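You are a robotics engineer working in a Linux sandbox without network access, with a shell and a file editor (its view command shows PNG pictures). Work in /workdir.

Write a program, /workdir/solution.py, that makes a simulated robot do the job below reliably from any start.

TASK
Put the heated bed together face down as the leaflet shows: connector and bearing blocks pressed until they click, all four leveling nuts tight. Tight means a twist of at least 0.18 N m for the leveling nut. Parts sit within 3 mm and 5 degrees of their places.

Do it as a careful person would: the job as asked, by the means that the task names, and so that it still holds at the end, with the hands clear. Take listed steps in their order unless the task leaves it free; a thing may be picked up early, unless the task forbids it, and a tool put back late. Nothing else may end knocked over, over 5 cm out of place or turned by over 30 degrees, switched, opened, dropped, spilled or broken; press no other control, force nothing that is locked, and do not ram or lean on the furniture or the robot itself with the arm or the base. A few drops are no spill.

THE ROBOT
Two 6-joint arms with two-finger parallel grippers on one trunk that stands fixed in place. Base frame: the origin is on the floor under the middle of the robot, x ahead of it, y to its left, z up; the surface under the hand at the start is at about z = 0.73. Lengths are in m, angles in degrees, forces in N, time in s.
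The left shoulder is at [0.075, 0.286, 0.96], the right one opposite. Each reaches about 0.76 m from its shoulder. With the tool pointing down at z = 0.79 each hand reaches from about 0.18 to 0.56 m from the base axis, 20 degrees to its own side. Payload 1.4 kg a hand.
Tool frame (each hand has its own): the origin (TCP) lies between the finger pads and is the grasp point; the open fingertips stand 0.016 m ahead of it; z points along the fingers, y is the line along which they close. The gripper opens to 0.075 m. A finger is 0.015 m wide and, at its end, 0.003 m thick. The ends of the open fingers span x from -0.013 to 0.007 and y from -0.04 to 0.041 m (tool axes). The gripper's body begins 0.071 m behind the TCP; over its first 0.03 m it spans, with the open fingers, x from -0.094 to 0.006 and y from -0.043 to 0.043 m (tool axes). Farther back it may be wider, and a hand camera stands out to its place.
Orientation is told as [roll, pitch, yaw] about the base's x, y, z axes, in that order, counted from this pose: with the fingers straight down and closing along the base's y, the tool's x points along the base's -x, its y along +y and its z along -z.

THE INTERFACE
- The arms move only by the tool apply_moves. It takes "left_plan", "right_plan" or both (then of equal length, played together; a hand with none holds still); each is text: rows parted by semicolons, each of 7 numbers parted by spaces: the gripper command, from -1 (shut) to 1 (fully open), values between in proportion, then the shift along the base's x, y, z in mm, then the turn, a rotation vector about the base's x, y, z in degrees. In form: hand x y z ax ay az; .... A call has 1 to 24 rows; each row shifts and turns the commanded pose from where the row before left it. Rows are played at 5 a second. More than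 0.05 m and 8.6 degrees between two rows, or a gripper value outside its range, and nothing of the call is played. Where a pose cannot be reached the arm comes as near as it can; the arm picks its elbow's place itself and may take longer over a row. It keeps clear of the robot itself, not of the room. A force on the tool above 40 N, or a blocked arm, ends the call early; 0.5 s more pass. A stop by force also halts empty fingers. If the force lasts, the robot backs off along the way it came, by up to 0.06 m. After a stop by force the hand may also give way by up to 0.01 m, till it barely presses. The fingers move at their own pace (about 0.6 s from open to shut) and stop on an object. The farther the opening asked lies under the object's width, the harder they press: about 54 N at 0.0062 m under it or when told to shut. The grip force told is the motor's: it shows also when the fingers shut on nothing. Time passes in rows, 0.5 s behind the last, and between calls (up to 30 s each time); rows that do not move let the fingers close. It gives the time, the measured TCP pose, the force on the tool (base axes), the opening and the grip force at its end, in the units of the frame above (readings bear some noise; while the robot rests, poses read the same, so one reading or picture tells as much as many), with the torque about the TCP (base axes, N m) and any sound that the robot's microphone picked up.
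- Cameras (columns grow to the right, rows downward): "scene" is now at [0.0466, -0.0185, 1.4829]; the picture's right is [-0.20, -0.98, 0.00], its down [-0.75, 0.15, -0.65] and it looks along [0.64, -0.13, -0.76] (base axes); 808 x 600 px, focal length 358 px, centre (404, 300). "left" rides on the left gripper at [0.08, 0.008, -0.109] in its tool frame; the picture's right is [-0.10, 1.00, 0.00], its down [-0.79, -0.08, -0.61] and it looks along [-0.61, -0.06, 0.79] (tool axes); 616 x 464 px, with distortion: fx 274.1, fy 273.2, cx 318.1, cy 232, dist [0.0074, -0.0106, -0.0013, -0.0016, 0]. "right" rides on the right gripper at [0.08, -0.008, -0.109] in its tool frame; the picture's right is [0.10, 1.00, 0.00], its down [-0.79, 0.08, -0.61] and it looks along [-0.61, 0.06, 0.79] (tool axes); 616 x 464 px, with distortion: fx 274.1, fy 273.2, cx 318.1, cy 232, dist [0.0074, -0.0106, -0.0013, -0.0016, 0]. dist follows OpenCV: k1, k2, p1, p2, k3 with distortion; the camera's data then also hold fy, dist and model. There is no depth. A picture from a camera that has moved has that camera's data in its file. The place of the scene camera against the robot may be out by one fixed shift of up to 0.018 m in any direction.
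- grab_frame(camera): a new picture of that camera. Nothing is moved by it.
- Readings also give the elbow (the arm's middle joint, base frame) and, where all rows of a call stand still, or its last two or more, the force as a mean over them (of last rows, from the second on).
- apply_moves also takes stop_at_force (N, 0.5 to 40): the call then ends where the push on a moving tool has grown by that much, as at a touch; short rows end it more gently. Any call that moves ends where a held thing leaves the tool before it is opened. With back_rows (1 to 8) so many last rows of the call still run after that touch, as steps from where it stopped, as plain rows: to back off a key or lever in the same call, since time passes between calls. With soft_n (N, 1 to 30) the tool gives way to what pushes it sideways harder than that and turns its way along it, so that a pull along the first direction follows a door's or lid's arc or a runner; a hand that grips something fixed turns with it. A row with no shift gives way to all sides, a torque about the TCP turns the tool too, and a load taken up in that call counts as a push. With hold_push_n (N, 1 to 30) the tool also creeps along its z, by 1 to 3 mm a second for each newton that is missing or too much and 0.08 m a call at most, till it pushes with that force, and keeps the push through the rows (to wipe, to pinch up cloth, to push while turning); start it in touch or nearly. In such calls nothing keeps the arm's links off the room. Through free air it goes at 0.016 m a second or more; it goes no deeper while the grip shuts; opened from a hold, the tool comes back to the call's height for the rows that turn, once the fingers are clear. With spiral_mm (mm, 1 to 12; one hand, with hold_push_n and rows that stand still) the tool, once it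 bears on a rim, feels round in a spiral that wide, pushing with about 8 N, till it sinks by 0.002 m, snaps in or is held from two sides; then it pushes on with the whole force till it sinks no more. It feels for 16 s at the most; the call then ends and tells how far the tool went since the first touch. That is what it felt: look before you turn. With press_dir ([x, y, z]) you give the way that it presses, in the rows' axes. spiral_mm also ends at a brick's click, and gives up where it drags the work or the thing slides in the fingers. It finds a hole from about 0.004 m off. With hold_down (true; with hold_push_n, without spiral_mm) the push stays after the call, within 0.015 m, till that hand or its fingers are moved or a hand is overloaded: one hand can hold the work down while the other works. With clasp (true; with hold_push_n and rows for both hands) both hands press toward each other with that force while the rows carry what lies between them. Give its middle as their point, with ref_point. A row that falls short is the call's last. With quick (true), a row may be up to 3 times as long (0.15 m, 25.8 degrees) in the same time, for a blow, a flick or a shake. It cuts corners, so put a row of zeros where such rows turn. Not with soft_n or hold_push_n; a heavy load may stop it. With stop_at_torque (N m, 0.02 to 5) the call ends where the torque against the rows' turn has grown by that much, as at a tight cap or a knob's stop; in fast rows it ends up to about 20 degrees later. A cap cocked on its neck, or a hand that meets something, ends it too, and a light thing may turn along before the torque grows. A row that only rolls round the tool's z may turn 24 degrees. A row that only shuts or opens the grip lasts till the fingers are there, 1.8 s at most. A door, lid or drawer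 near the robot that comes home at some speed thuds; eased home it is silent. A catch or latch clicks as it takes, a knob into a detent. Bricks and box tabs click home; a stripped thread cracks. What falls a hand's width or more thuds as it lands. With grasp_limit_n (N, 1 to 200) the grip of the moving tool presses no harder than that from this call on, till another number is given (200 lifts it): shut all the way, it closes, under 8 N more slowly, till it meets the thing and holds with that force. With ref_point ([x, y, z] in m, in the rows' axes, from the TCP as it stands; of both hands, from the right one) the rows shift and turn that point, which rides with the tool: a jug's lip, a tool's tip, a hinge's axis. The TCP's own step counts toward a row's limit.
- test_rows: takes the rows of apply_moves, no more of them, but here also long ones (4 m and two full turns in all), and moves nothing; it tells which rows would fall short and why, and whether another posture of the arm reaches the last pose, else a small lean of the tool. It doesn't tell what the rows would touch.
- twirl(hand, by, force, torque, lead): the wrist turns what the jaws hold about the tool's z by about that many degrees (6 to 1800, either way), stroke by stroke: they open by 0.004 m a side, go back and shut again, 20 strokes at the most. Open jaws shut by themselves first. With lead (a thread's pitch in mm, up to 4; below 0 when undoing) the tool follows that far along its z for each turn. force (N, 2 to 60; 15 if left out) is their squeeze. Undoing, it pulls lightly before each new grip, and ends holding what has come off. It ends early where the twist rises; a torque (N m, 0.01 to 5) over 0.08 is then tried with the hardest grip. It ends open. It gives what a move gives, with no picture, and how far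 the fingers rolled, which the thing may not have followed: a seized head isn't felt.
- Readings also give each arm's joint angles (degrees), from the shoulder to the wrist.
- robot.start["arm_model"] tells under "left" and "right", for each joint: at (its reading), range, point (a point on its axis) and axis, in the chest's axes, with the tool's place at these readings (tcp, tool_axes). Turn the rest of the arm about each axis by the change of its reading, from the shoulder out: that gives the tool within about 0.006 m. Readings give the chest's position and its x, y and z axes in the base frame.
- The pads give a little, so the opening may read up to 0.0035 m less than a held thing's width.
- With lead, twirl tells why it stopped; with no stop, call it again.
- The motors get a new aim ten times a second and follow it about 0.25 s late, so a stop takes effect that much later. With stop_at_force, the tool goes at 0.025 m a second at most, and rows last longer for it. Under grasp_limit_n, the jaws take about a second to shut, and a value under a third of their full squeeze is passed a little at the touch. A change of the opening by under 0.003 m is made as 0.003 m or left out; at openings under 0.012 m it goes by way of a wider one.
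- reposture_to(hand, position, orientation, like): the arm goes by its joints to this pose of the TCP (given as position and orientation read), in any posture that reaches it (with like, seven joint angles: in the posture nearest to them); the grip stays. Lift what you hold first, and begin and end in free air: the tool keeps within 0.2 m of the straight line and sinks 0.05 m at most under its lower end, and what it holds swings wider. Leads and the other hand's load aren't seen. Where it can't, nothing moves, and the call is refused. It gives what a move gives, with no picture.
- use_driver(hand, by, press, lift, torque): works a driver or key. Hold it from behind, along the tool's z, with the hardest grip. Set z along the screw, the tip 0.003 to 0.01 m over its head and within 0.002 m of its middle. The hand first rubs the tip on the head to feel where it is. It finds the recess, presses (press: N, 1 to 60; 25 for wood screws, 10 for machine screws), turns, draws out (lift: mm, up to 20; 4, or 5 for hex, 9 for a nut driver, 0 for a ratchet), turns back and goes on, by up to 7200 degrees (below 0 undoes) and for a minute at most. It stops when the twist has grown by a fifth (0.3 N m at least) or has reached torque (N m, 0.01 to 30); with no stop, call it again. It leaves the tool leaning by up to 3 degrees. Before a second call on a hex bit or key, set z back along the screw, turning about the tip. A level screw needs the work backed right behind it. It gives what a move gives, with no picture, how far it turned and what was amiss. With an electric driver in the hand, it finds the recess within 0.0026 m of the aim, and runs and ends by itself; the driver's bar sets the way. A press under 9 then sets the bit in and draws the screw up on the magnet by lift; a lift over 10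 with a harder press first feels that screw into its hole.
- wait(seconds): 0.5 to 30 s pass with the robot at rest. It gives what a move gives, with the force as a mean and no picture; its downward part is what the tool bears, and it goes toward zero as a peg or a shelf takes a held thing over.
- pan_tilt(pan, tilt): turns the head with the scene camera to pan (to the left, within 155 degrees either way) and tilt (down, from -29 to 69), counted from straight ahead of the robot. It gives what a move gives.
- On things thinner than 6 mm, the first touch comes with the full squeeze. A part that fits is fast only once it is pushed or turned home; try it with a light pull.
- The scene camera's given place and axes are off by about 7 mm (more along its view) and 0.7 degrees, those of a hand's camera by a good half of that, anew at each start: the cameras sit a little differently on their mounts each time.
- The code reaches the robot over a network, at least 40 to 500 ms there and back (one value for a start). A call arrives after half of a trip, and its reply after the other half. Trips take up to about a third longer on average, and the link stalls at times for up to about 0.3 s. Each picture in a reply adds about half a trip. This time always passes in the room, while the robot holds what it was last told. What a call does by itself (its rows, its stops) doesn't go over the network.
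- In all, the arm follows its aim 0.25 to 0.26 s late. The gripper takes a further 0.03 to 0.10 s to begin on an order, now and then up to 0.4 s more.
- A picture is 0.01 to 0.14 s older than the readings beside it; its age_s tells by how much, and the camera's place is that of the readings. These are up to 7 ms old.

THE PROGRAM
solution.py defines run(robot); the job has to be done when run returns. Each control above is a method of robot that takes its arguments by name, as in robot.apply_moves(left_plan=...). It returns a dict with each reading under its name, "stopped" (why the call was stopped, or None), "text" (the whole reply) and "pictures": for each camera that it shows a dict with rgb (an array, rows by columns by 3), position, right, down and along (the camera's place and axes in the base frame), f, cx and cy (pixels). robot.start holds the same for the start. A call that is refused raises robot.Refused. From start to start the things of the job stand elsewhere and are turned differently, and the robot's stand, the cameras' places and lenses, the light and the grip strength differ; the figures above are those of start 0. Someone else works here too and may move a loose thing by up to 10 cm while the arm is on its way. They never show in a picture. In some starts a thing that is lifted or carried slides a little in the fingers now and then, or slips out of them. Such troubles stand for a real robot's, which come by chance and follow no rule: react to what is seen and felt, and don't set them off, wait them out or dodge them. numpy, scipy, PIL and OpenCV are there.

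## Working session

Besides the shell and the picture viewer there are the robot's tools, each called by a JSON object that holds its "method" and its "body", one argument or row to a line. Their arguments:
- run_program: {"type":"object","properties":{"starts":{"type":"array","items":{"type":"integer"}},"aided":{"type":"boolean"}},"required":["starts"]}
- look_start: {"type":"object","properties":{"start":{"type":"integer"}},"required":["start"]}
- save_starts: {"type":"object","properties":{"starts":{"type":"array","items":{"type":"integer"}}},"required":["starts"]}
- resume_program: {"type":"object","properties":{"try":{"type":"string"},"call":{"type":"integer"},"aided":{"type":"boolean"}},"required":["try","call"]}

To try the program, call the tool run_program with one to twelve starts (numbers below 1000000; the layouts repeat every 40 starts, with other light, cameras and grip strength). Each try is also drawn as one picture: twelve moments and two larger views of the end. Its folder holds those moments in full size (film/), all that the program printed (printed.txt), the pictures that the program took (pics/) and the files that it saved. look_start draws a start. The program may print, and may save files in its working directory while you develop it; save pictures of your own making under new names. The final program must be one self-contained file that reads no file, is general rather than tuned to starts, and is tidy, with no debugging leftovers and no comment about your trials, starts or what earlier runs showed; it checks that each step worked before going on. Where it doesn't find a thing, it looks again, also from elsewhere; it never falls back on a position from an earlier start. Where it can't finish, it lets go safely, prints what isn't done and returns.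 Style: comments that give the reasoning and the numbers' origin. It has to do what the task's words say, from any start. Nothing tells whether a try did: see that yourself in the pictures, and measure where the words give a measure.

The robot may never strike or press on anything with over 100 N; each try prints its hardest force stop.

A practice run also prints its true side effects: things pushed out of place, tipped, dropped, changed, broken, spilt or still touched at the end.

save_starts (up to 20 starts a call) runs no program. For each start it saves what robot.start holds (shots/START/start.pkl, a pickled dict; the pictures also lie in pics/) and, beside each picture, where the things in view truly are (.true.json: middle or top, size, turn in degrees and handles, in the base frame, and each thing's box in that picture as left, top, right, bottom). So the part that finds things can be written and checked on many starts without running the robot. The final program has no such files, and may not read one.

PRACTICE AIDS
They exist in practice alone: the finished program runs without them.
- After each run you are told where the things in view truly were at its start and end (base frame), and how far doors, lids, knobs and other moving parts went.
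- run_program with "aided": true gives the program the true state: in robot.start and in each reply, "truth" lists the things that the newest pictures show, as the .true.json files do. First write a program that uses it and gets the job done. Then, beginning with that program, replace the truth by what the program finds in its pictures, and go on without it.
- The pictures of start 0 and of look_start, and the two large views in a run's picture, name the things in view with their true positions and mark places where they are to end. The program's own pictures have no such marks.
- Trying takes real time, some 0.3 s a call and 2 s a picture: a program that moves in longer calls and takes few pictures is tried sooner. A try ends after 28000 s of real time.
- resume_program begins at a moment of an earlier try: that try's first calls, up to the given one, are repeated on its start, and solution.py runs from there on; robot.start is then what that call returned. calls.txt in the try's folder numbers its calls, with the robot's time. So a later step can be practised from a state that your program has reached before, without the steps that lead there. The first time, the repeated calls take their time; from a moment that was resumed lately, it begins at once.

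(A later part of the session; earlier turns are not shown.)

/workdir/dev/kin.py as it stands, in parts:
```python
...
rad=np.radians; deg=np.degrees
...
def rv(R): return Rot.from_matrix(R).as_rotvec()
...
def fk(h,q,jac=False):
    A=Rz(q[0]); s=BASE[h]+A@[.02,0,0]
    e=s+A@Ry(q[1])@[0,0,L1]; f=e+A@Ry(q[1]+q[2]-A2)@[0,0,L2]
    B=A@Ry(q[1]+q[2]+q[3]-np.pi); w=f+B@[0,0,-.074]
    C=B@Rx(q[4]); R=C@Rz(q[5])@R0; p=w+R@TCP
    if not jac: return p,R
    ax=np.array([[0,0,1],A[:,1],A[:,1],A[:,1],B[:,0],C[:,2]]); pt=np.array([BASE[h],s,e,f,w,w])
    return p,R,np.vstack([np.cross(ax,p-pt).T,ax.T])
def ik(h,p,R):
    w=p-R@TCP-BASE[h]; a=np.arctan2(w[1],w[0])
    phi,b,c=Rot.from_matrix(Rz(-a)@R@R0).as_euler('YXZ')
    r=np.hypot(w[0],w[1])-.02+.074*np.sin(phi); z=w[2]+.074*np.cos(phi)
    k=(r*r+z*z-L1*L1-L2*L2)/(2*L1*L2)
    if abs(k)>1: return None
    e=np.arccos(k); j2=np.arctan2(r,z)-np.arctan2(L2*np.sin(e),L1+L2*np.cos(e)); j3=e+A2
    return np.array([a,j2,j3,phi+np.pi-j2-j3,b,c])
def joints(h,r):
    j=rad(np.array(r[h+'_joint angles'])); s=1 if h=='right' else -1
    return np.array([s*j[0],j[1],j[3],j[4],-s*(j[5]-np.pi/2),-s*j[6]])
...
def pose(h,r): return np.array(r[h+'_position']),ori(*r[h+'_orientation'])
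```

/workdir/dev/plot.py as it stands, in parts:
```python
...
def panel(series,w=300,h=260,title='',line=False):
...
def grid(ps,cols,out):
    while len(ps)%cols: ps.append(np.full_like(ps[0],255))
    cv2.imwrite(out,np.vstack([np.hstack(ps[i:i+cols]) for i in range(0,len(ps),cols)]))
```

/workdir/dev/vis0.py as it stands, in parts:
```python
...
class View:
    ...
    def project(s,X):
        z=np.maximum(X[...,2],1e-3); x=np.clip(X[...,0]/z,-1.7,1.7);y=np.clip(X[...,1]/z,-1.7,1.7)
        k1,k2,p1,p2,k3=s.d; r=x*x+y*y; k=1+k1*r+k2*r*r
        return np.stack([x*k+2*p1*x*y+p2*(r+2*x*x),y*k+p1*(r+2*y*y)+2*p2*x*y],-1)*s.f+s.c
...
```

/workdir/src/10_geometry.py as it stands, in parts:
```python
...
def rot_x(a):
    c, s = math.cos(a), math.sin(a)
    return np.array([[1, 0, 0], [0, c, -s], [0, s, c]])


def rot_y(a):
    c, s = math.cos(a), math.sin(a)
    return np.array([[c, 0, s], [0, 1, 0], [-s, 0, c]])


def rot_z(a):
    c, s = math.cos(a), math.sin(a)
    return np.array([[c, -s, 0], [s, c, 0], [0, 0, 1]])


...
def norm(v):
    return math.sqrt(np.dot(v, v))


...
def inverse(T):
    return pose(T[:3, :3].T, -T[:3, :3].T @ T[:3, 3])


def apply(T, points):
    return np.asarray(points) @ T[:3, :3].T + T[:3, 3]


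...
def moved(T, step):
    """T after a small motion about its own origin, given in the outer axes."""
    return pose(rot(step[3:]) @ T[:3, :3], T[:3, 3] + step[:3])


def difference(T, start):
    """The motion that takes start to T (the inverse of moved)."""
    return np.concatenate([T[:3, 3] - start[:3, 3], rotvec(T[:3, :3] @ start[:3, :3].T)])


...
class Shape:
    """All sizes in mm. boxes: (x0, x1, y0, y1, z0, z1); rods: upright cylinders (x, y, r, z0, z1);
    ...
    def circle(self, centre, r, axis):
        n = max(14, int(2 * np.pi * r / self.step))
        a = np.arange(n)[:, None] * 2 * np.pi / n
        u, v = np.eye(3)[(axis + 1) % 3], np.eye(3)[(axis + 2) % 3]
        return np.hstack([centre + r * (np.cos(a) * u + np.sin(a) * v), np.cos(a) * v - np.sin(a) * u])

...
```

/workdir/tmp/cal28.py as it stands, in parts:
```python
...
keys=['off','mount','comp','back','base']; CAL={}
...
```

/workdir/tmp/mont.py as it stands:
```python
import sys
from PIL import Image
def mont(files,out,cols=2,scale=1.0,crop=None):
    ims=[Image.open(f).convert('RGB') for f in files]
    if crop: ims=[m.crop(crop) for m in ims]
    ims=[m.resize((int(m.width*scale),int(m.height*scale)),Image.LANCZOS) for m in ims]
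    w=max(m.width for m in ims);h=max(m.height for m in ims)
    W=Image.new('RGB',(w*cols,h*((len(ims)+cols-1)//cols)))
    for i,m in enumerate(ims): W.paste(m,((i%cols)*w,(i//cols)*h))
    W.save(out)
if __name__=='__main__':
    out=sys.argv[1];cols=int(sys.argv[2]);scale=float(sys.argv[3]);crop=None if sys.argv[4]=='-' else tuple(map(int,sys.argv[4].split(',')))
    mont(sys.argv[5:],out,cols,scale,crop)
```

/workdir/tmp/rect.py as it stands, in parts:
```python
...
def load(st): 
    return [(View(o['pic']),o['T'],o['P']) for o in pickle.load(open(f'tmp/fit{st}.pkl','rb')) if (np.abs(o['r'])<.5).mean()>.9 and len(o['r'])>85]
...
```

View /workdir/start0/pics/000_scene.png

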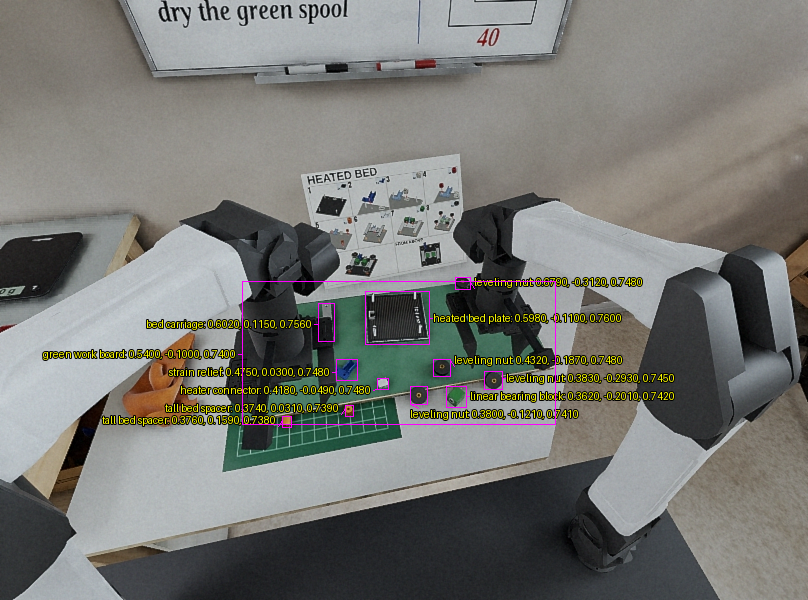

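```bash
cd /workdir; cat tmp/an4.py; echo ------; cat tmp/an5.py; echo -----; cat tmp/an7.py; echo ----; cat solution.py; ls runs/008_start28 runs/005_start8
```

```text
import sys; sys.path.insert(0,'dev')
from vis0 import *
import pickle
from scipy.optimize import least_squares
np.set_printoptions(precision=2,suppress=True,linewidth=200)
def meas(h,r):
    qj=joints(h,r); p,R=pose(h,r)
    def f(q):
        a,B=fk(h,q); return np.r_[(q-qj)/rad(.04),(a-p)/1e-4,rv(B@R.T)/rad(.05)]
    return least_squares(f,qj).x
def grav(h,q):
    A=Rz(q[0]); s=BASE[h]+A@[.02,0,0]
    e=s+A@Ry(q[1])@[0,0,L1]; f=e+A@Ry(q[1]+q[2]-A2)@[0,0,L2]
    B=A@Ry(q[1]+q[2]+q[3]-np.pi); w=f+B@[0,0,-.074]; C=B@Rx(q[4]); R=C@Rz(q[5])@R0
    ax=np.array([[0,0,1],A[:,1],A[:,1],A[:,1],B[:,0],C[:,2]]); pt=np.array([BASE[h],s,e,f,w,w])
    ms=[(1,1.47,(s+e)/2),(2,.98,(e+f)/2),(3,.47,(f+w)/2),(4,.4,w),(5,.75,w+R@[.01,0,.07])]
    t=np.zeros(6)
    for k,m,c in ms: t[:k+1]+=(np.cross(c-pt,[0,0,-9.81*m])*ax).sum(1)[:k+1]
    return t
D={}
for st in (28,39,10):
    out=pickle.load(open(f'tmp/fit{st}.pkl','rb'))
    for h in ('left','right'):
        O=[o for o in out if o['h']==h and (np.abs(o['r'])<.5).mean()>.9 and len(o['r'])>85]
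        for o in O:
            o['q']=meas(h,o['read']); o['g']=grav(h,o['q']); o['e']=ik(h,*o['cmd'])-o['q']; o['M']=inv(T4(*fk(h,o['q'])[::-1]))@o['cam']; del o['pic']
        D[st,h]=O
pickle.dump(D,open('tmp/D.pkl','wb'))
for k,O in D.items(): print(k,len(O),np.mean([logm(o['M']) for o in O],0)*1e3,np.std([logm(o['M']) for o in O],0)*1e3)
------
import sys; sys.path.insert(0,'dev')
from vis0 import *
import pickle
from scipy.optimize import least_squares
np.set_printoptions(precision=2,suppress=True,linewidth=220)
D=pickle.load(open('tmp/D.pkl','rb'))
SG=dict(off=[rad(2)]*6,mount=[.003]*3+[rad(.4)]*3,plate=[.0004]*3+[1e-5,1e-5,rad(.3)],comp=[1e-9]+[rad(.3)]*2+[rad(1)]*3,back=[rad(.3)]*6,base=[.003]*3+[rad(.5)]*2+[1e-9],gain=[.01]*6,tool=[.003]*3+[rad(2)]*3,ecc=[rad(.5)]*12)
def run(keys,show=False):
  print('==',keys)
  for (st,h),O in D.items():
    M=expm(np.mean([logm(inv(O[0]['M'])@o['M']) for o in O],0)); M=O[0]['M']@M
    sg=np.concatenate([SG[k] for k in keys]); idx=np.cumsum([0]+[len(SG[k]) for k in keys])
    def res(x):
        P={k:np.zeros(len(SG[k])) for k in SG}; P.update({k:(x*sg)[idx[i]:idx[i+1]] for i,k in enumerate(keys)}); E=[]
        for o in O:
            q=o['q']; q=q+P['off']+P['comp']*o['g']-P['back']*np.tanh(o['e']/rad(.15))+P['gain']*(q-[0,.8,1.2,1,0,0])+P['ecc'][:6]*np.sin(q)+P['ecc'][6:]*np.cos(q)
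            Bm=T4(p=BASE[h]); C=Bm@expm(P['base'])@inv(Bm)@T4(*fk(h,q)[::-1])@expm(P['tool'])@M@expm(P['mount'])
            E.append(logm(o['T']@inv(inv(C)@o['P']@expm(P['plate']))))
        return np.array(E),P
    L=[np.linalg.cholesky(np.linalg.inv(np.linalg.inv(o['H'])*.25+np.diag([2e-4**2]*3+[rad(.05)**2]*3))).T for o in O]
    f=lambda x:np.r_[np.concatenate([l@e for l,e in zip(L,res(x)[0])]),x]
    s=least_squares(f,np.zeros(len(sg)),loss='soft_l1',f_scale=2); E,P=res(s.x)
    tp=np.array([.0,-.01,.135])
    print(st,h,'cost',round(s.cost),'tcp mm',np.median(np.abs(E[:,:3]+np.cross(E[:,3:],tp)),0)*1.48e3,'deg',deg(np.median(np.abs(E[:,3:]),0))*1.48)
    if show:
        for k in keys: print('    ',k,np.r_[P[k][:3]*1e3,deg(P[k][3:])] if k in('mount','plate','base','tool') else P[k]*100 if k=='gain' else deg(P[k]))
-----
import sys; sys.path.insert(0,'dev')
from kin import *
from plot import *
import pickle
from scipy.optimize import least_squares
np.set_printoptions(precision=2,suppress=True,linewidth=200)
def meas(h,r):
    qj=joints(h,r); p,R=pose(h,r)
    def f(q):
        a,B=fk(h,q); return np.r_[(q-qj)/rad(.04),(a-p)/1e-4,rv(B@R.T)/rad(.05)]
    return least_squares(f,qj).x
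h='right';ps=[]
for st in (28,39):
    out=pickle.load(open(f'runs/008_start{st}/out.pkl','rb'))
    for n,up in ((2,.03),(4,.03),(8,.03),(4,.05)):
        O=[o for o in out if o[:3]==('ramp',n,up)][1:]
        E=np.array([deg(meas(h,o[4])-o[3]) for o in O]); P=np.array([(pose(h,o[4])[0]-fk(h,o[3])[0])@Rz(o[3][0]) for o in O])*1e3
        print(st,n,up,E.mean(0),E.std(0),'mm',P.mean(0),P.std(0))
    for j in range(5):
        O=[o for o in out if o[:2]==('pulse',j)]
        d=np.array([deg(meas(h,o[4])-meas(h,o[3])) for o in O]); A=[o[2] for o in O]
        ps.append(panel([(A,d[:,j])]+[(A,np.abs(np.delete(d,j,1)).max(1))],title=f'{st} j{j+1}'))
grid(ps,5,'tmp/a.png')
c=np.array([.42,-.08,.85]); R=Rz(rad(30))@Ry(rad(-12))@R0
print(deg(ik(h,c,R)),deg(ik(h,c,R)-ik(h,c+[0,0,.03],R)))
----
import sys; sys.path.insert(0,'/workdir/dev')
from bot0 import *
def run(robot):
    b=Bot(robot); rng=np.random.default_rng(0)
    b.go('left',[.25,.4,.95],ori(0,0,0))
    h='right'; c=np.array([.42,-.08,.85]); R=Rz(rad(30))@Ry(rad(-12))@R0
    b.go(h,c,R,hold=3); q0=ik(h,c,R); out=[]
    for n,up in ((2,.03),(4,.03),(8,.03),(4,.05)):
        q1=ik(h,c+[0,0,up],R)
        for k in range(10):
            d=rad(rng.uniform(-.5,.5,6))*(k>2)
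            Q=[q0+(q1-q0)*t for t in (.5,1,1)]+[q1+(q0-q1)*i/n for i in range(1,n+1)]+[q0]
            b.rows(h,[fk(h,q+d) for q in Q]); out.append(('ramp',n,up,q0+d,b.mv[-1][2]))
    for j in (0,1,2,3,4):
        for A in np.arange(.5,4.1,.5)*(.4 if j in(0,4) else 1):
            for sg in (1,1,-1,-1):
                qm=ik(h,*pose(h,b.last)); r0=b.mv[-1][2]
                q=qm.copy(); q[j]+=rad(A*sg)
                b.rows(h,[fk(h,qm),fk(h,q),fk(h,qm)]); out.append(('pulse',j,A*sg,r0,b.mv[-1][2]))
    pickle.dump(out,open('out.pkl','wb'))
runs/005_start8:
calls.txt
film
film.png
log.pkl
pics
printed.txt
solution.py

runs/008_start28:
calls.txt
film
film.png
out.pkl
pics
printed.txt
solution.py
```

```bash
cd /workdir; cat > tmp/an8.py <<'EOF'
import sys; sys.path.insert(0,'dev')
from kin import *
from plot import *
import pickle
from scipy.optimize import least_squares
np.set_printoptions(precision=2,suppress=True,linewidth=200)
def meas(h,r):
    qj=joints(h,r); p,R=pose(h,r)
    def f(q):
        a,B=fk(h,q); return np.r_[(q-qj)/rad(.04),(a-p)/1e-4,rv(B@R.T)/rad(.05)]
    return least_squares(f,qj).x
ps=[]
for st in (28,39):
  log,mv=pickle.load(open(f'runs/006_start{st}/log.pkl','rb'))
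  for H in ('right',):
    E=[];T=[]
    for h,c,r in mv:
        if h!=H: continue
        q=meas(h,r); J=fk(h,q,True)[2]; E.append(deg(ik(h,*c)-q)); T.append(J.T@np.r_[r.get(h+'_mean force',r[h+'_force']),r[h+'_wrist_torque']])
    E=np.array(E);T=np.array(T)
    for j in range(6):
        k=np.polyfit(E[:,j],T[:,j],1); print(st,H,j,k,np.std(T[:,j]-np.polyval(k,E[:,j])).round(3),len(E))
        ps.append(panel([(E[:,j],T[:,j])],title=f'{st} j{j+1}'))
print(r['text'])
grid(ps,6,'tmp/a.png')
EOF
python3 tmp/an8.py; cat dev/plot.py | head -30
```

```text
28 right 0 [-0.48  0.07] 0.224 39
28 right 1 [0.32 0.2 ] 0.178 39
28 right 2 [-0.98  0.17] 0.443 39
28 right 3 [0.81 0.23] 0.54 39
28 right 4 [ 0.01 -0.01] 0.066 39
28 right 5 [-0.03 -0.  ] 0.094 39
39 right 0 [-0.41 -0.04] 0.207 39
39 right 1 [0.3  0.08] 0.203 39
39 right 2 [-0.94 -0.1 ] 0.316 39
39 right 3 [0.59 0.12] 0.527 39
39 right 4 [-0. -0.] 0.061 39
39 right 5 [-0.04 -0.01] 0.094 39
time: 315.2
left_position: [0.2511, 0.4218, 0.9493]
left_orientation: [0.2, 0.1, 0.3]
left_force: [0.5, 0.1, -0.4]
left_wrist_torque: [0.02, 0.0, 0.03]
left_opening: 0.075
left_grip_force: 0.0
left_joint angles: [-27.4, -1.1, 0.0, 112.7, 68.4, 90.2, -27.0]
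left_elbow: [0.0728, 0.307, 1.2241]
right_position: [0.257, -0.4236, 0.9498]
right_orientation: [-1.2, -0.7, -1.2]
right_force: [0.6, -0.3, 0.1]
right_wrist_torque: [-0.03, -0.07, 0.0]
right_opening: 0.075
right_grip_force: 0.1
right_joint angles: [-26.9, -0.8, 0.0, 112.2, 67.5, 90.8, -25.6]
right_elbow: [0.0739, -0.3071, 1.224]
right joints allow a turn about the tool's z of: [160.0, -90.0]
chest position: [0.0, -0.0, 0.9598]
chest axes: [[1.0, 0.0, 0.0], [0.0, 1.0, 0.0], [0.0, 0.0, 1.0]]
head pan, tilt: [1.3, 63.0]
import numpy as np, cv2
COL=[(200,60,0),(0,0,220),(0,150,0),(150,0,150),(0,140,200),(90,90,90)]
def panel(series,w=300,h=260,title='',line=False):
    im=np.full((h,w,3),255,np.uint8)
    X=np.concatenate([np.asarray(s[0],float) for s in series]);Y=np.concatenate([np.asarray(s[1],float) for s in series])
    x0,x1,y0,y1=np.nanmin(X),np.nanmax(X),np.nanmin(Y),np.nanmax(Y); x1+=1e-9;y1+=1e-9
    f=lambda x,y:(int(35+(x-x0)/(x1-x0)*(w-45)),int(h-20-(y-y0)/(y1-y0)*(h-40)))
    def ticks(a,b):
        s=10**np.floor(np.log10((b-a)/2)); s*= 1 if (b-a)/s<7 else 2 if (b-a)/s<14 else 5
        return np.arange(np.ceil(a/s)*s,b,s)
    for t in ticks(x0,x1): cv2.line(im,f(t,y0),f(t,y1),(220,)*3); cv2.putText(im,f'{t:.3g}' if abs(t)>1e-9 else '0',(f(t,y0)[0]-8,h-5),0,.35,(0,0,0))
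    for t in ticks(y0,y1): cv2.line(im,f(x0,t),f(x1,t),(220,)*3); cv2.putText(im,f'{t:.3g}' if abs(t)>1e-9 else '0',(2,f(x0,t)[1]+3),0,.35,(0,0,0))
    for k,s in enumerate(series):
        P=[f(x,y) for x,y in zip(s[0],s[1]) if np.isfinite(x+y)]
        for p in P: cv2.circle(im,p,2,COL[k%6],-1)
        if line: cv2.polylines(im,[np.array(P)],False,COL[k%6])
    cv2.putText(im,title,(40,12),0,.45,(0,0,0)); return im
def grid(ps,cols,out):
    while len(ps)%cols: ps.append(np.full_like(ps[0],255))
    cv2.imwrite(out,np.vstack([np.hstack(ps[i:i+cols]) for i in range(0,len(ps),cols)]))
```

View /workdir/tmp/a.png

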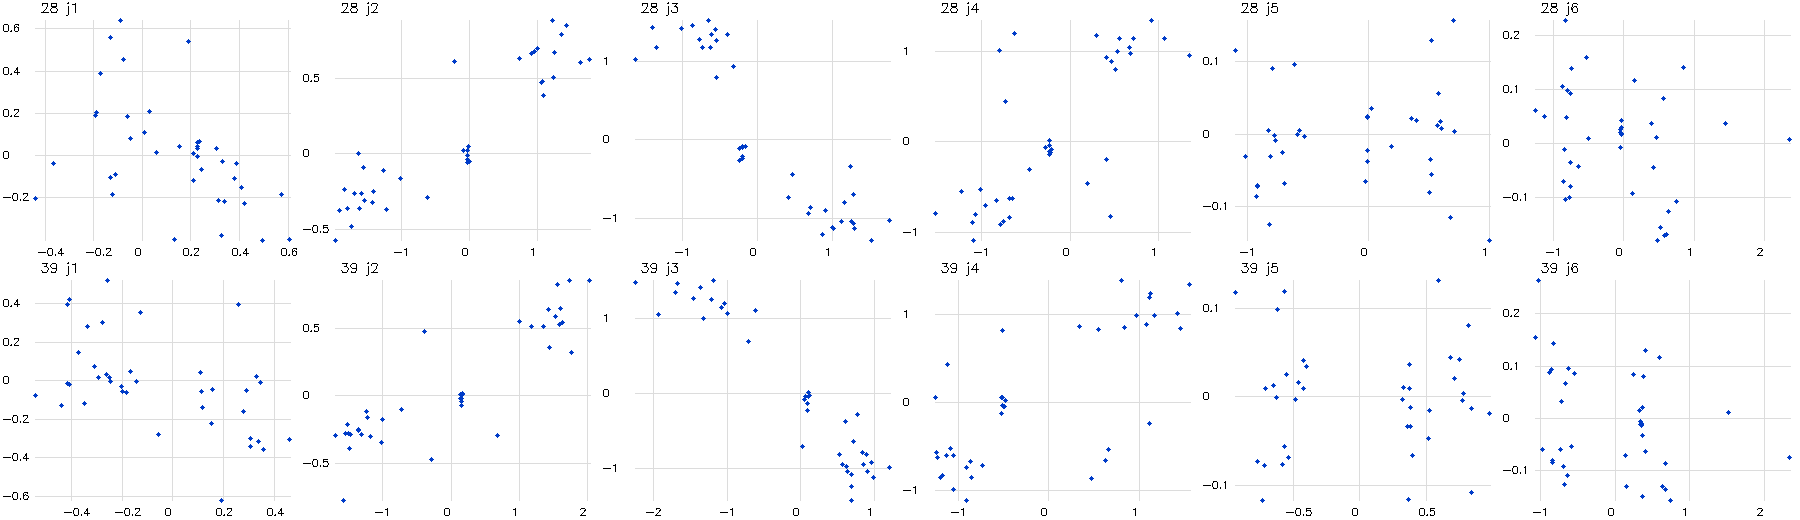

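```bash
cd /workdir; cat tmp/cal28.py | head -50; cat > tmp/g1.py <<'EOF'
import sys,pickle; sys.path.insert(0,'dev')
exec(open('src/10_geometry.py').read())
VS=pickle.load(open('tmp/views28.pkl','rb'))
for o in VS:
    if o['tag'] in('grip','fingers'): print(o['tag'],list(o.keys()),o['h'],o['read']['left_opening'],o['read']['right_opening'])
import glob
print({tuple(np.round(pickle.load(open(f,'rb'))['chest position'],3)) for f in glob.glob('shots/*/start.pkl')})
EOF
python3 tmp/g1.py
```

```text
exec(open('tmp/an5.py').read().split('def run')[0])
exec(open('tmp/an4.py').read().split('D={}')[0])
SG['base']=[.005]*3+[rad(.5)]*2+[1e-9]
keys=['off','mount','comp','back','base']; CAL={}
def model(h,P,M,q,e):
    q=q+P['off']+P['comp']*grav(h,q)-P['back']*np.tanh(e/rad(.15)); Bm=T4(p=BASE[h])
    tool=Bm@expm(P['base'])@inv(Bm)@T4(*fk(h,q)[::-1]); return tool,tool@M@expm(P['mount'])
for h in ('left','right'):
    O=D[28,h]; M=O[0]['M']@expm(np.mean([logm(inv(O[0]['M'])@o['M']) for o in O],0))
    sg=np.concatenate([SG[k] for k in keys]); idx=np.cumsum([0]+[len(SG[k]) for k in keys])
    par=lambda x:{k:(x*sg)[idx[i]:idx[i+1]] for i,k in enumerate(keys)}
    L=[np.linalg.cholesky(np.linalg.inv(np.linalg.inv(o['H'])*.25+np.diag([2e-4**2]*3+[rad(.05)**2]*3))).T for o in O]
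    f=lambda x:np.r_[np.concatenate([l@logm(o['T']@inv(inv(model(h,par(x),M,o['q'],o['e'])[1])@o['P'])) for l,o in zip(L,O)]),x]
    CAL[h]=(par(least_squares(f,np.zeros(len(sg))).x),M)
out=[]
for run in ('007','006'):
  log,mv=pickle.load(open(f'runs/{run}_start28/log.pkl','rb'))
  for tag,c,pic,_,r,cmd in log:
    if c=='scene': continue
    tools={}
    for h in CAL:
        q=meas(h,r); tools[h]=model(h,*CAL[h],q,ik(h,*cmd[h])-q)
    out.append(dict(tag=tag,h=c,pic=pic,cam=tools[c][1],tool={h:tools[h][0] for h in tools},open={h:r[h+'_opening'] for h in tools},run=run))
pickle.dump(out,open('tmp/views28.pkl','wb'))Traceback (most recent call last):
  File "/workdir/tmp/g1.py", line 5, in <module>
    if o['tag'] in('grip','fingers'): print(o['tag'],list(o.keys()),o['h'],o['read']['left_opening'],o['read']['right_opening'])
                                                                           ~^^^^^^^^
KeyError: 'read'
```

```bash
cd /workdir; cat > tmp/g1.py <<'EOF'
import sys,pickle; sys.path.insert(0,'dev')
exec(open('src/10_geometry.py').read())
from vis0 import View
VS=pickle.load(open('tmp/views28.pkl','rb'))
def finger(o,s):
    return [(x,s*(o+y),z) for x,z,t in((6,16,3),(-7,16,3),(6,-58,9),(-94,-58,9)) for y in(0,t)]
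ims=[]
for o in VS:
    if o['tag'] in('grip',):
        v=View(o['pic']); oh='left' if o['h']=='right' else 'right'; op=o['open'][oh]*500
        S=Shape([(-94,6,-43,43,-101,-71)],wedges=[finger(op,1),finger(op,-1)])
        C=inverse(o['cam'])@o['tool'][oh]; c0=v.project(apply(C,[-.02,0,-.05])); w=260; k=2
        im=cv2.resize(cv2.getRectSubPix(v.rgb,(w,w),tuple(c0)),None,fx=k,fy=k,interpolation=cv2.INTER_CUBIC)[...,::-1].copy(); im=(255*(im/255)**.6).astype(np.uint8)
        for s in S.solids:
            u=(v.project(apply(C,s))-c0)*k+w*k/2-.5; cv2.polylines(im,[cv2.convexHull(u.astype(np.int32))],True,(0,0,255))
        u=(v.project(apply(C,[.08,0,-.109]))-c0)*k+w*k/2; cv2.circle(im,tuple(u.astype(int)),3,(0,255,0),-1)
        ims.append(im); print(o['h'],op,inverse(C)[:3,3].round(3))
while len(ims)%3: ims.append(ims[0]*0)
cv2.imwrite('tmp/a.png',np.vstack([np.hstack(ims[i:i+3]) for i in range(0,min(len(ims),6),3)]))
import glob
print({tuple(np.round(pickle.load(open(f,'rb'))['chest position'],3)) for f in glob.glob('shots/*/start.pkl')})
EOF
python3 tmp/g1.py
```

```text
left 37.449999999999996 [-0.032  0.33  -0.133]
left 0.0 [-0.031  0.33  -0.132]
left 37.449999999999996 [-0.248  0.215 -0.128]
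left 0.0 [-0.249  0.213 -0.129]
left 37.449999999999996 [-0.325 -0.023 -0.147]
left 0.0 [-0.325 -0.023 -0.147]
{(np.float64(-0.0), np.float64(0.0), np.float64(0.96))}
```

View /workdir/tmp/a.png

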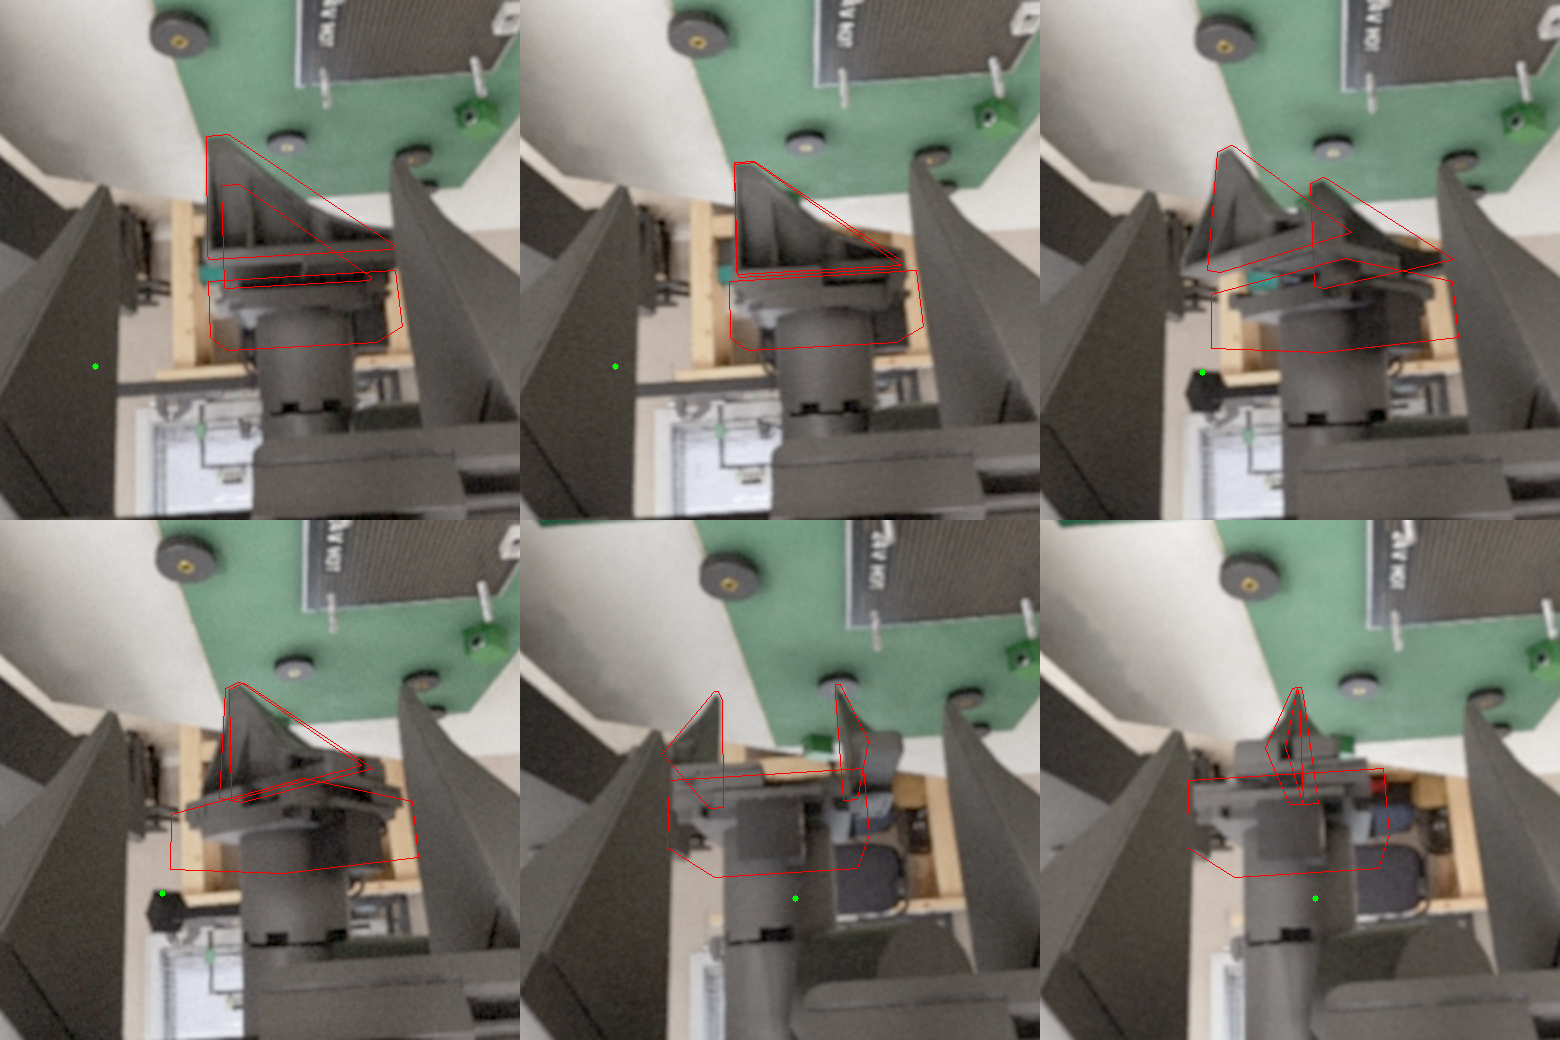

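```bash
cd /workdir
cat > src/20_arm.py <<'EOF'


# ---------------------------------------------------------------------------
# The arm. Sizes and ranges are those of robot.start["arm_model"]. The six joints
# are: swing, shoulder, elbow, wrist pitch, wrist side and roll.
# ---------------------------------------------------------------------------

SIDES = ("left", "right")
ARM_BASE = {"left": np.array([0.06, 0.3, 0.96]), "right": np.array([0.06, -0.3, 0.96])}
SHOULDER_OUT, UPPER_ARM, WRIST_LINK = 0.02, 0.264, 0.074
FOREARM, ELBOW_BEND = math.hypot(0.245, 0.06), math.atan2(0.06, 0.245)
WRIST_TO_TCP = np.array([0.044, 0.0, 0.1663])
POINTING_DOWN = np.diag([-1.0, 1.0, -1.0])
# The ranges less some 5 degrees, which commands need to overcome friction; the elbow
# also keeps 18 degrees from being straight, where a pose no longer tells the joints.
JOINT_LOW, JOINT_HIGH = rad([-140, -80, 32, -82, -82, -113]), rad([140, 112, 165, 82, 82, 113])
LINK_MASSES = (1.47, 0.98, 0.47, 0.4, 0.75)  # kg, typical of such an arm; only their ratios matter
FULL_OPENING = 75 * MM


def chain(side, q):
    """The tool's pose, and each joint's axis and a point on it."""
    swing = rot_z(q[0])
    shoulder = ARM_BASE[side] + swing[:, 0] * SHOULDER_OUT
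    elbow = shoulder + (swing @ rot_y(q[1]))[:, 2] * UPPER_ARM
    pitch = elbow + (swing @ rot_y(q[1] + q[2] - ELBOW_BEND))[:, 2] * FOREARM
    pitched = swing @ rot_y(q[1] + q[2] + q[3] - np.pi)
    wrist = pitch - pitched[:, 2] * WRIST_LINK
    leaned = pitched @ rot_x(q[4])
    R = leaned @ rot_z(q[5]) @ POINTING_DOWN
    axes = np.array([UP, swing[:, 1], swing[:, 1], swing[:, 1], pitched[:, 0], leaned[:, 2]])
    return pose(R, wrist + R @ WRIST_TO_TCP), axes, np.array([ARM_BASE[side], shoulder, elbow, pitch, wrist, wrist])


def jacobian(side, q):
    T, axes, points = chain(side, q)
    return np.vstack([np.cross(axes, T[:3, 3] - points).T, axes.T])


def joints_for(side, T):
    """The joints that give this pose (elbow up), or None if it is too far away."""
    x, y, z = T[:3, 3] - T[:3, :3] @ WRIST_TO_TCP - ARM_BASE[side]
    swing = math.atan2(y, x)
    R = rot_z(-swing) @ T[:3, :3] @ POINTING_DOWN
    pitch, lean = math.atan2(R[0, 2], R[2, 2]), -math.asin(min(1.0, max(-1.0, R[1, 2])))
    r, z = math.hypot(x, y) - SHOULDER_OUT + WRIST_LINK * math.sin(pitch), z + WRIST_LINK * math.cos(pitch)
    c = (r * r + z * z - UPPER_ARM ** 2 - FOREARM ** 2) / (2 * UPPER_ARM * FOREARM)
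    if abs(c) > 1:
        return None
    bend = math.acos(c)
    shoulder = math.atan2(r, z) - math.atan2(FOREARM * math.sin(bend), UPPER_ARM + FOREARM * c)
    elbow = bend + ELBOW_BEND
    return np.array([swing, shoulder, elbow, pitch + np.pi - shoulder - elbow, lean, math.atan2(R[1, 0], R[1, 1])])


def weight_torques(side, q):
    """The torque that the arm's own weight puts on each joint."""
    T, axes, points = chain(side, q)
    centres = [*(points[1:4] + points[2:5]) / 2, points[4], points[4] + T[:3, :3] @ (0.01, 0, 0.07)]
    torques = np.zeros(6)
    for last, (mass, centre) in enumerate(zip(LINK_MASSES, centres), 2):
        arm = centre - points[:last]
        torques[:last] += 9.81 * mass * (arm[:, 0] * axes[:last, 1] - arm[:, 1] * axes[:last, 0])
    return torques


def read_tool(side, reply):
    roll, pitch, yaw = rad(reply[side + "_orientation"])
    return pose(rot_z(yaw) @ rot_y(pitch) @ rot_x(roll) @ POINTING_DOWN, reply[side + "_position"])


def read_joints(side, reply):
    """Joints and pose are both told rounded (0.1 degree, 0.1 mm); together they tell the joints finer."""
    j, sign = rad(reply[side + "_joint angles"]), 1 if side == "right" else -1
    q = np.array([sign * j[0], j[1], j[3], j[4], -sign * (j[5] - np.pi / 2), -sign * j[6]])
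    weight = np.array([rad(0.04) / (0.1 * MM)] * 3 + [0.8] * 3)
    J, gap = jacobian(side, q) * weight[:, None], difference(read_tool(side, reply), chain(side, q)[0]) * weight
    return q + np.linalg.solve(J.T @ J + np.eye(6), J.T @ gap)


# The links are not quite where the motors tell. What is unknown about that, as one vector for each arm:
OFFSET, SAG, PLAY, STAND, MOUNT = (slice(i, i + 6) for i in range(0, 30, 6))
ARM_GUESS = np.concatenate([np.zeros(6),                                # each joint's zero
                            rad([0, 0.04, 0.04, 0.28, 0.8, 0]),         # its sag for 1 N m
                            rad([0.18, 0.07, 0.02, 0.02, 0.08, 0.03]),  # half its play
                            np.zeros(6),                                # how the robot stands
                            np.zeros(6)])                               # how the camera sits
ARM_DOUBT = np.concatenate([rad([0.8, 0.8, 0.8, 2.5, 2.5, 2.5]),
                            rad([1e-4, 0.02, 0.03, 0.1, 0.3, 1e-4]),
                            rad([0.08, 0.05, 0.04, 0.04, 0.06, 0.04]),
                            [5 * MM, 5 * MM, 10 * MM], rad([0.5, 1.0, 1e-3]),
                            [3 * MM, 3 * MM, 6 * MM], rad([0.4, 0.4, 0.4])])

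# Dry friction, per joint: by LAG a moving joint trails its command when it comes to rest. A joint at
# rest does not follow small commands at all, but a pulse of one row moves it by
# PULSE_GAIN * (height - PULSE_FLOOR), which allows steps of a twentieth of a degree.
LAG = rad([0.25, 1.3, 0.9, 0.8, 0.5, 0.6])
PULSE_FLOOR = rad([0.8, 2.3, 1.85, 1.0, 0.8, 1.2])
PULSE_GAIN = np.array([0.45, 0.55, 0.6, 0.42, 0.3, 0.3])


class Arm:
    """One arm: its readings, its command, and what is known about where it truly is."""

    def __init__(self, robot, side):
        self.robot, self.side, self.errors = robot, side, ARM_GUESS.copy()
        self.reply = robot.start
        self.q, self.slack = read_joints(side, robot.start), np.zeros(6)
        self.command, self.grip = read_tool(side, robot.start), 1.0
        self.mount = inverse(self.command) @ View(robot.start["pictures"][side]).pose
        self.floor = np.array([PULSE_FLOOR, PULSE_FLOOR])  # for pulses down and up; learnt on the way
        self.heard = ""

    def reading(self, name):
        return self.reply[f"{self.side}_{name}"]

    @property
    def opening(self):
        return self.reading("opening")

    def state(self, q=None):
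        """All that the true pose depends on besides the errors."""
        q = self.q if q is None else q
        return q, weight_torques(self.side, q), self.slack

    def stand(self, errors):
        return moved(pose(p=ARM_BASE[self.side]), errors[STAND]) @ pose(p=-ARM_BASE[self.side])

    def tool(self, state=None, errors=None):
        """Where the tool truly is."""
        q, torques, slack = state or self.state()
        e = self.errors if errors is None else errors
        return self.stand(e) @ chain(self.side, q + e[OFFSET] + e[SAG] * torques - e[PLAY] * slack)[0]

    def camera(self, state=None, errors=None):
        e = self.errors if errors is None else errors
        return self.tool(state, e) @ self.mount @ moved(np.eye(4), e[MOUNT])

    def solve(self, T, spare=0.0):
        """The readings at which the tool is truly at T (play aside), or None if out of reach."""
        true = joints_for(self.side, inverse(self.stand(self.errors)) @ T)
        if true is None:
            return None
        q = true - self.errors[OFFSET]
        if (q < JOINT_LOW + spare).any() or (q > JOINT_HIGH - spare).any():
            return None
        return q - self.errors[SAG] * weight_torques(self.side, q)

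    def note(self, reply, way=()):
        """Takes a reply in. way: the joints passed, which tell on which side of its play each joint ends."""
        q = read_joints(self.side, reply)
        play = np.maximum(self.errors[PLAY], rad(0.01))
        for step in np.diff([self.q, *way, q], axis=0):
            self.slack = np.clip(self.slack + step / play, -1, 1)
        self.q, self.reply = q, reply
        self.heard += " " + reply["text"].lower()

    def play(self, commands, way=(), **options):
        """Plays joint commands as rows. True if all ran; else the command is set anew where the arm is."""
        rows = []
        for q in commands:
            T = chain(self.side, q)[0]
            step = difference(T, self.command)
            parts = int(max(norm(step[:3]) / 0.049, norm(step[3:]) / rad(8.5))) + 1
            rows += [np.r_[self.grip, step[:3] / MM / parts, deg(step[3:]) / parts]] * parts
            self.command = T
        for first in range(0, len(rows), 24):
            plan = ";".join(" ".join(f"{v:.5f}" for v in row) for row in rows[first:first + 24])
            reply = self.robot.apply_moves(**{self.side + "_plan": plan}, **options)
            self.note(reply, way if first + 24 >= len(rows) and not reply["stopped"] else ())
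            if reply["stopped"]:
                self.command = read_tool(self.side, reply)
                return False
        return True

    def glide(self, way, **options):
        """Runs through these joints, one a row. The commands lead by the lag, so that the arm keeps to the way."""
        way = np.array([*way, way[-1]])
        lead, commands = np.zeros(6), []
        for step, q in zip(np.diff([self.q, *way], axis=0), way):
            lead = np.clip(lead + step / rad(0.25), -1, 1)
            commands.append(q + LAG * lead)
        return self.play(commands, way[:-3], **options)

    def pulse(self, step):
        """Moves the joints by about that step (2 degrees at most) and leaves the motors without strain."""
        start, up, active = self.q, (step > 0).astype(int), step != 0
        floor = self.floor[up, np.arange(6)]
        if not self.play([start, start + np.sign(step) * floor + step / PULSE_GAIN, start]):
            return False
        # Friction differs with posture and load, so the floor is set right by what came of the pulse.
        done = (self.q - start) * np.sign(step)
        short = np.where(done < rad(0.02), np.maximum(np.abs(step), rad(0.1)), np.abs(step) - done) / PULSE_GAIN
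        trust = 0.7 / (1 + np.abs(step) / rad(0.5))
        self.floor[up, np.arange(6)] = np.clip(floor + active * trust * short, 0.3 * PULSE_FLOOR, 2.2 * PULSE_FLOOR)
        return True

    def step_towards(self, T):
        """One pulse towards T. Joints whose error moves the tool by less than 0.1 mm or so are left alone."""
        J = jacobian(self.side, self.q)
        step = np.linalg.solve(J, difference(T, self.tool()))
        step *= min(1.0, rad(2) / max(np.abs(step).max(), 1e-9))
        step[np.abs(step) * np.maximum(np.linalg.norm(J[:3], axis=0), 0.06) < 0.12 * MM] = 0
        return self.pulse(step + np.maximum(self.errors[PLAY], 0) * (np.sign(step) - self.slack) * (step != 0))

    def settle(self, T, within=0.4 * MM, pulses=8):
        """Pulses the tool to T. True if it got there within that much (and a degree for each mm of it)."""
        for left in range(pulses, -1, -1):
            gap = difference(T, self.tool())
            if norm(gap[:3]) < within and deg(norm(gap[3:])) < within / MM:
                return True
            if not left or not self.step_towards(T):
                return False

    def set_opening(self, opening, **options):
        """Works the fingers while the arm stands still; three rows, as they take 0.6 s and may begin late."""
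        self.grip = float(np.clip(2 * opening / FULL_OPENING - 1, -1, 1))
        self.play([self.q] * 4, **options)
EOF
cat > build.py <<'EOF'
import sys,glob
s=''.join(open(f).read() for f in sorted(glob.glob('/workdir/src/*.py')))
open('/workdir/dev/lib.py','w').write(s)
for d in sys.argv[1:]: s+='\n\n'+open(f'/workdir/dev/{d}.py').read()
compile(s,'solution.py','exec'); open('/workdir/solution.py','w').write(s); print('built',len(s.splitlines()),'lines')
EOF
python3 tmp/mont.py tmp/a.png 4 0.55 - runs/006_start28/pics/*scene.png runs/006_start39/pics/*scene.png runs/006_start10/pics/*scene.png shots/{24,25,19,15,12}/pics/000_scene.png 2>&1 | tail -1; ls runs/006_start28/pics | head; ls runs/006_start*/pics/*scene.png
```

```text
000_left.json
000_left.png
000_right.json
000_right.png
000_scene.json
000_scene.png
003_scene.json
003_scene.png
005_left.json
005_left.png
runs/006_start10/pics/000_scene.png
runs/006_start10/pics/004_scene.png
runs/006_start28/pics/000_scene.png
runs/006_start28/pics/003_scene.png
runs/006_start39/pics/000_scene.png
runs/006_start39/pics/004_scene.png
```

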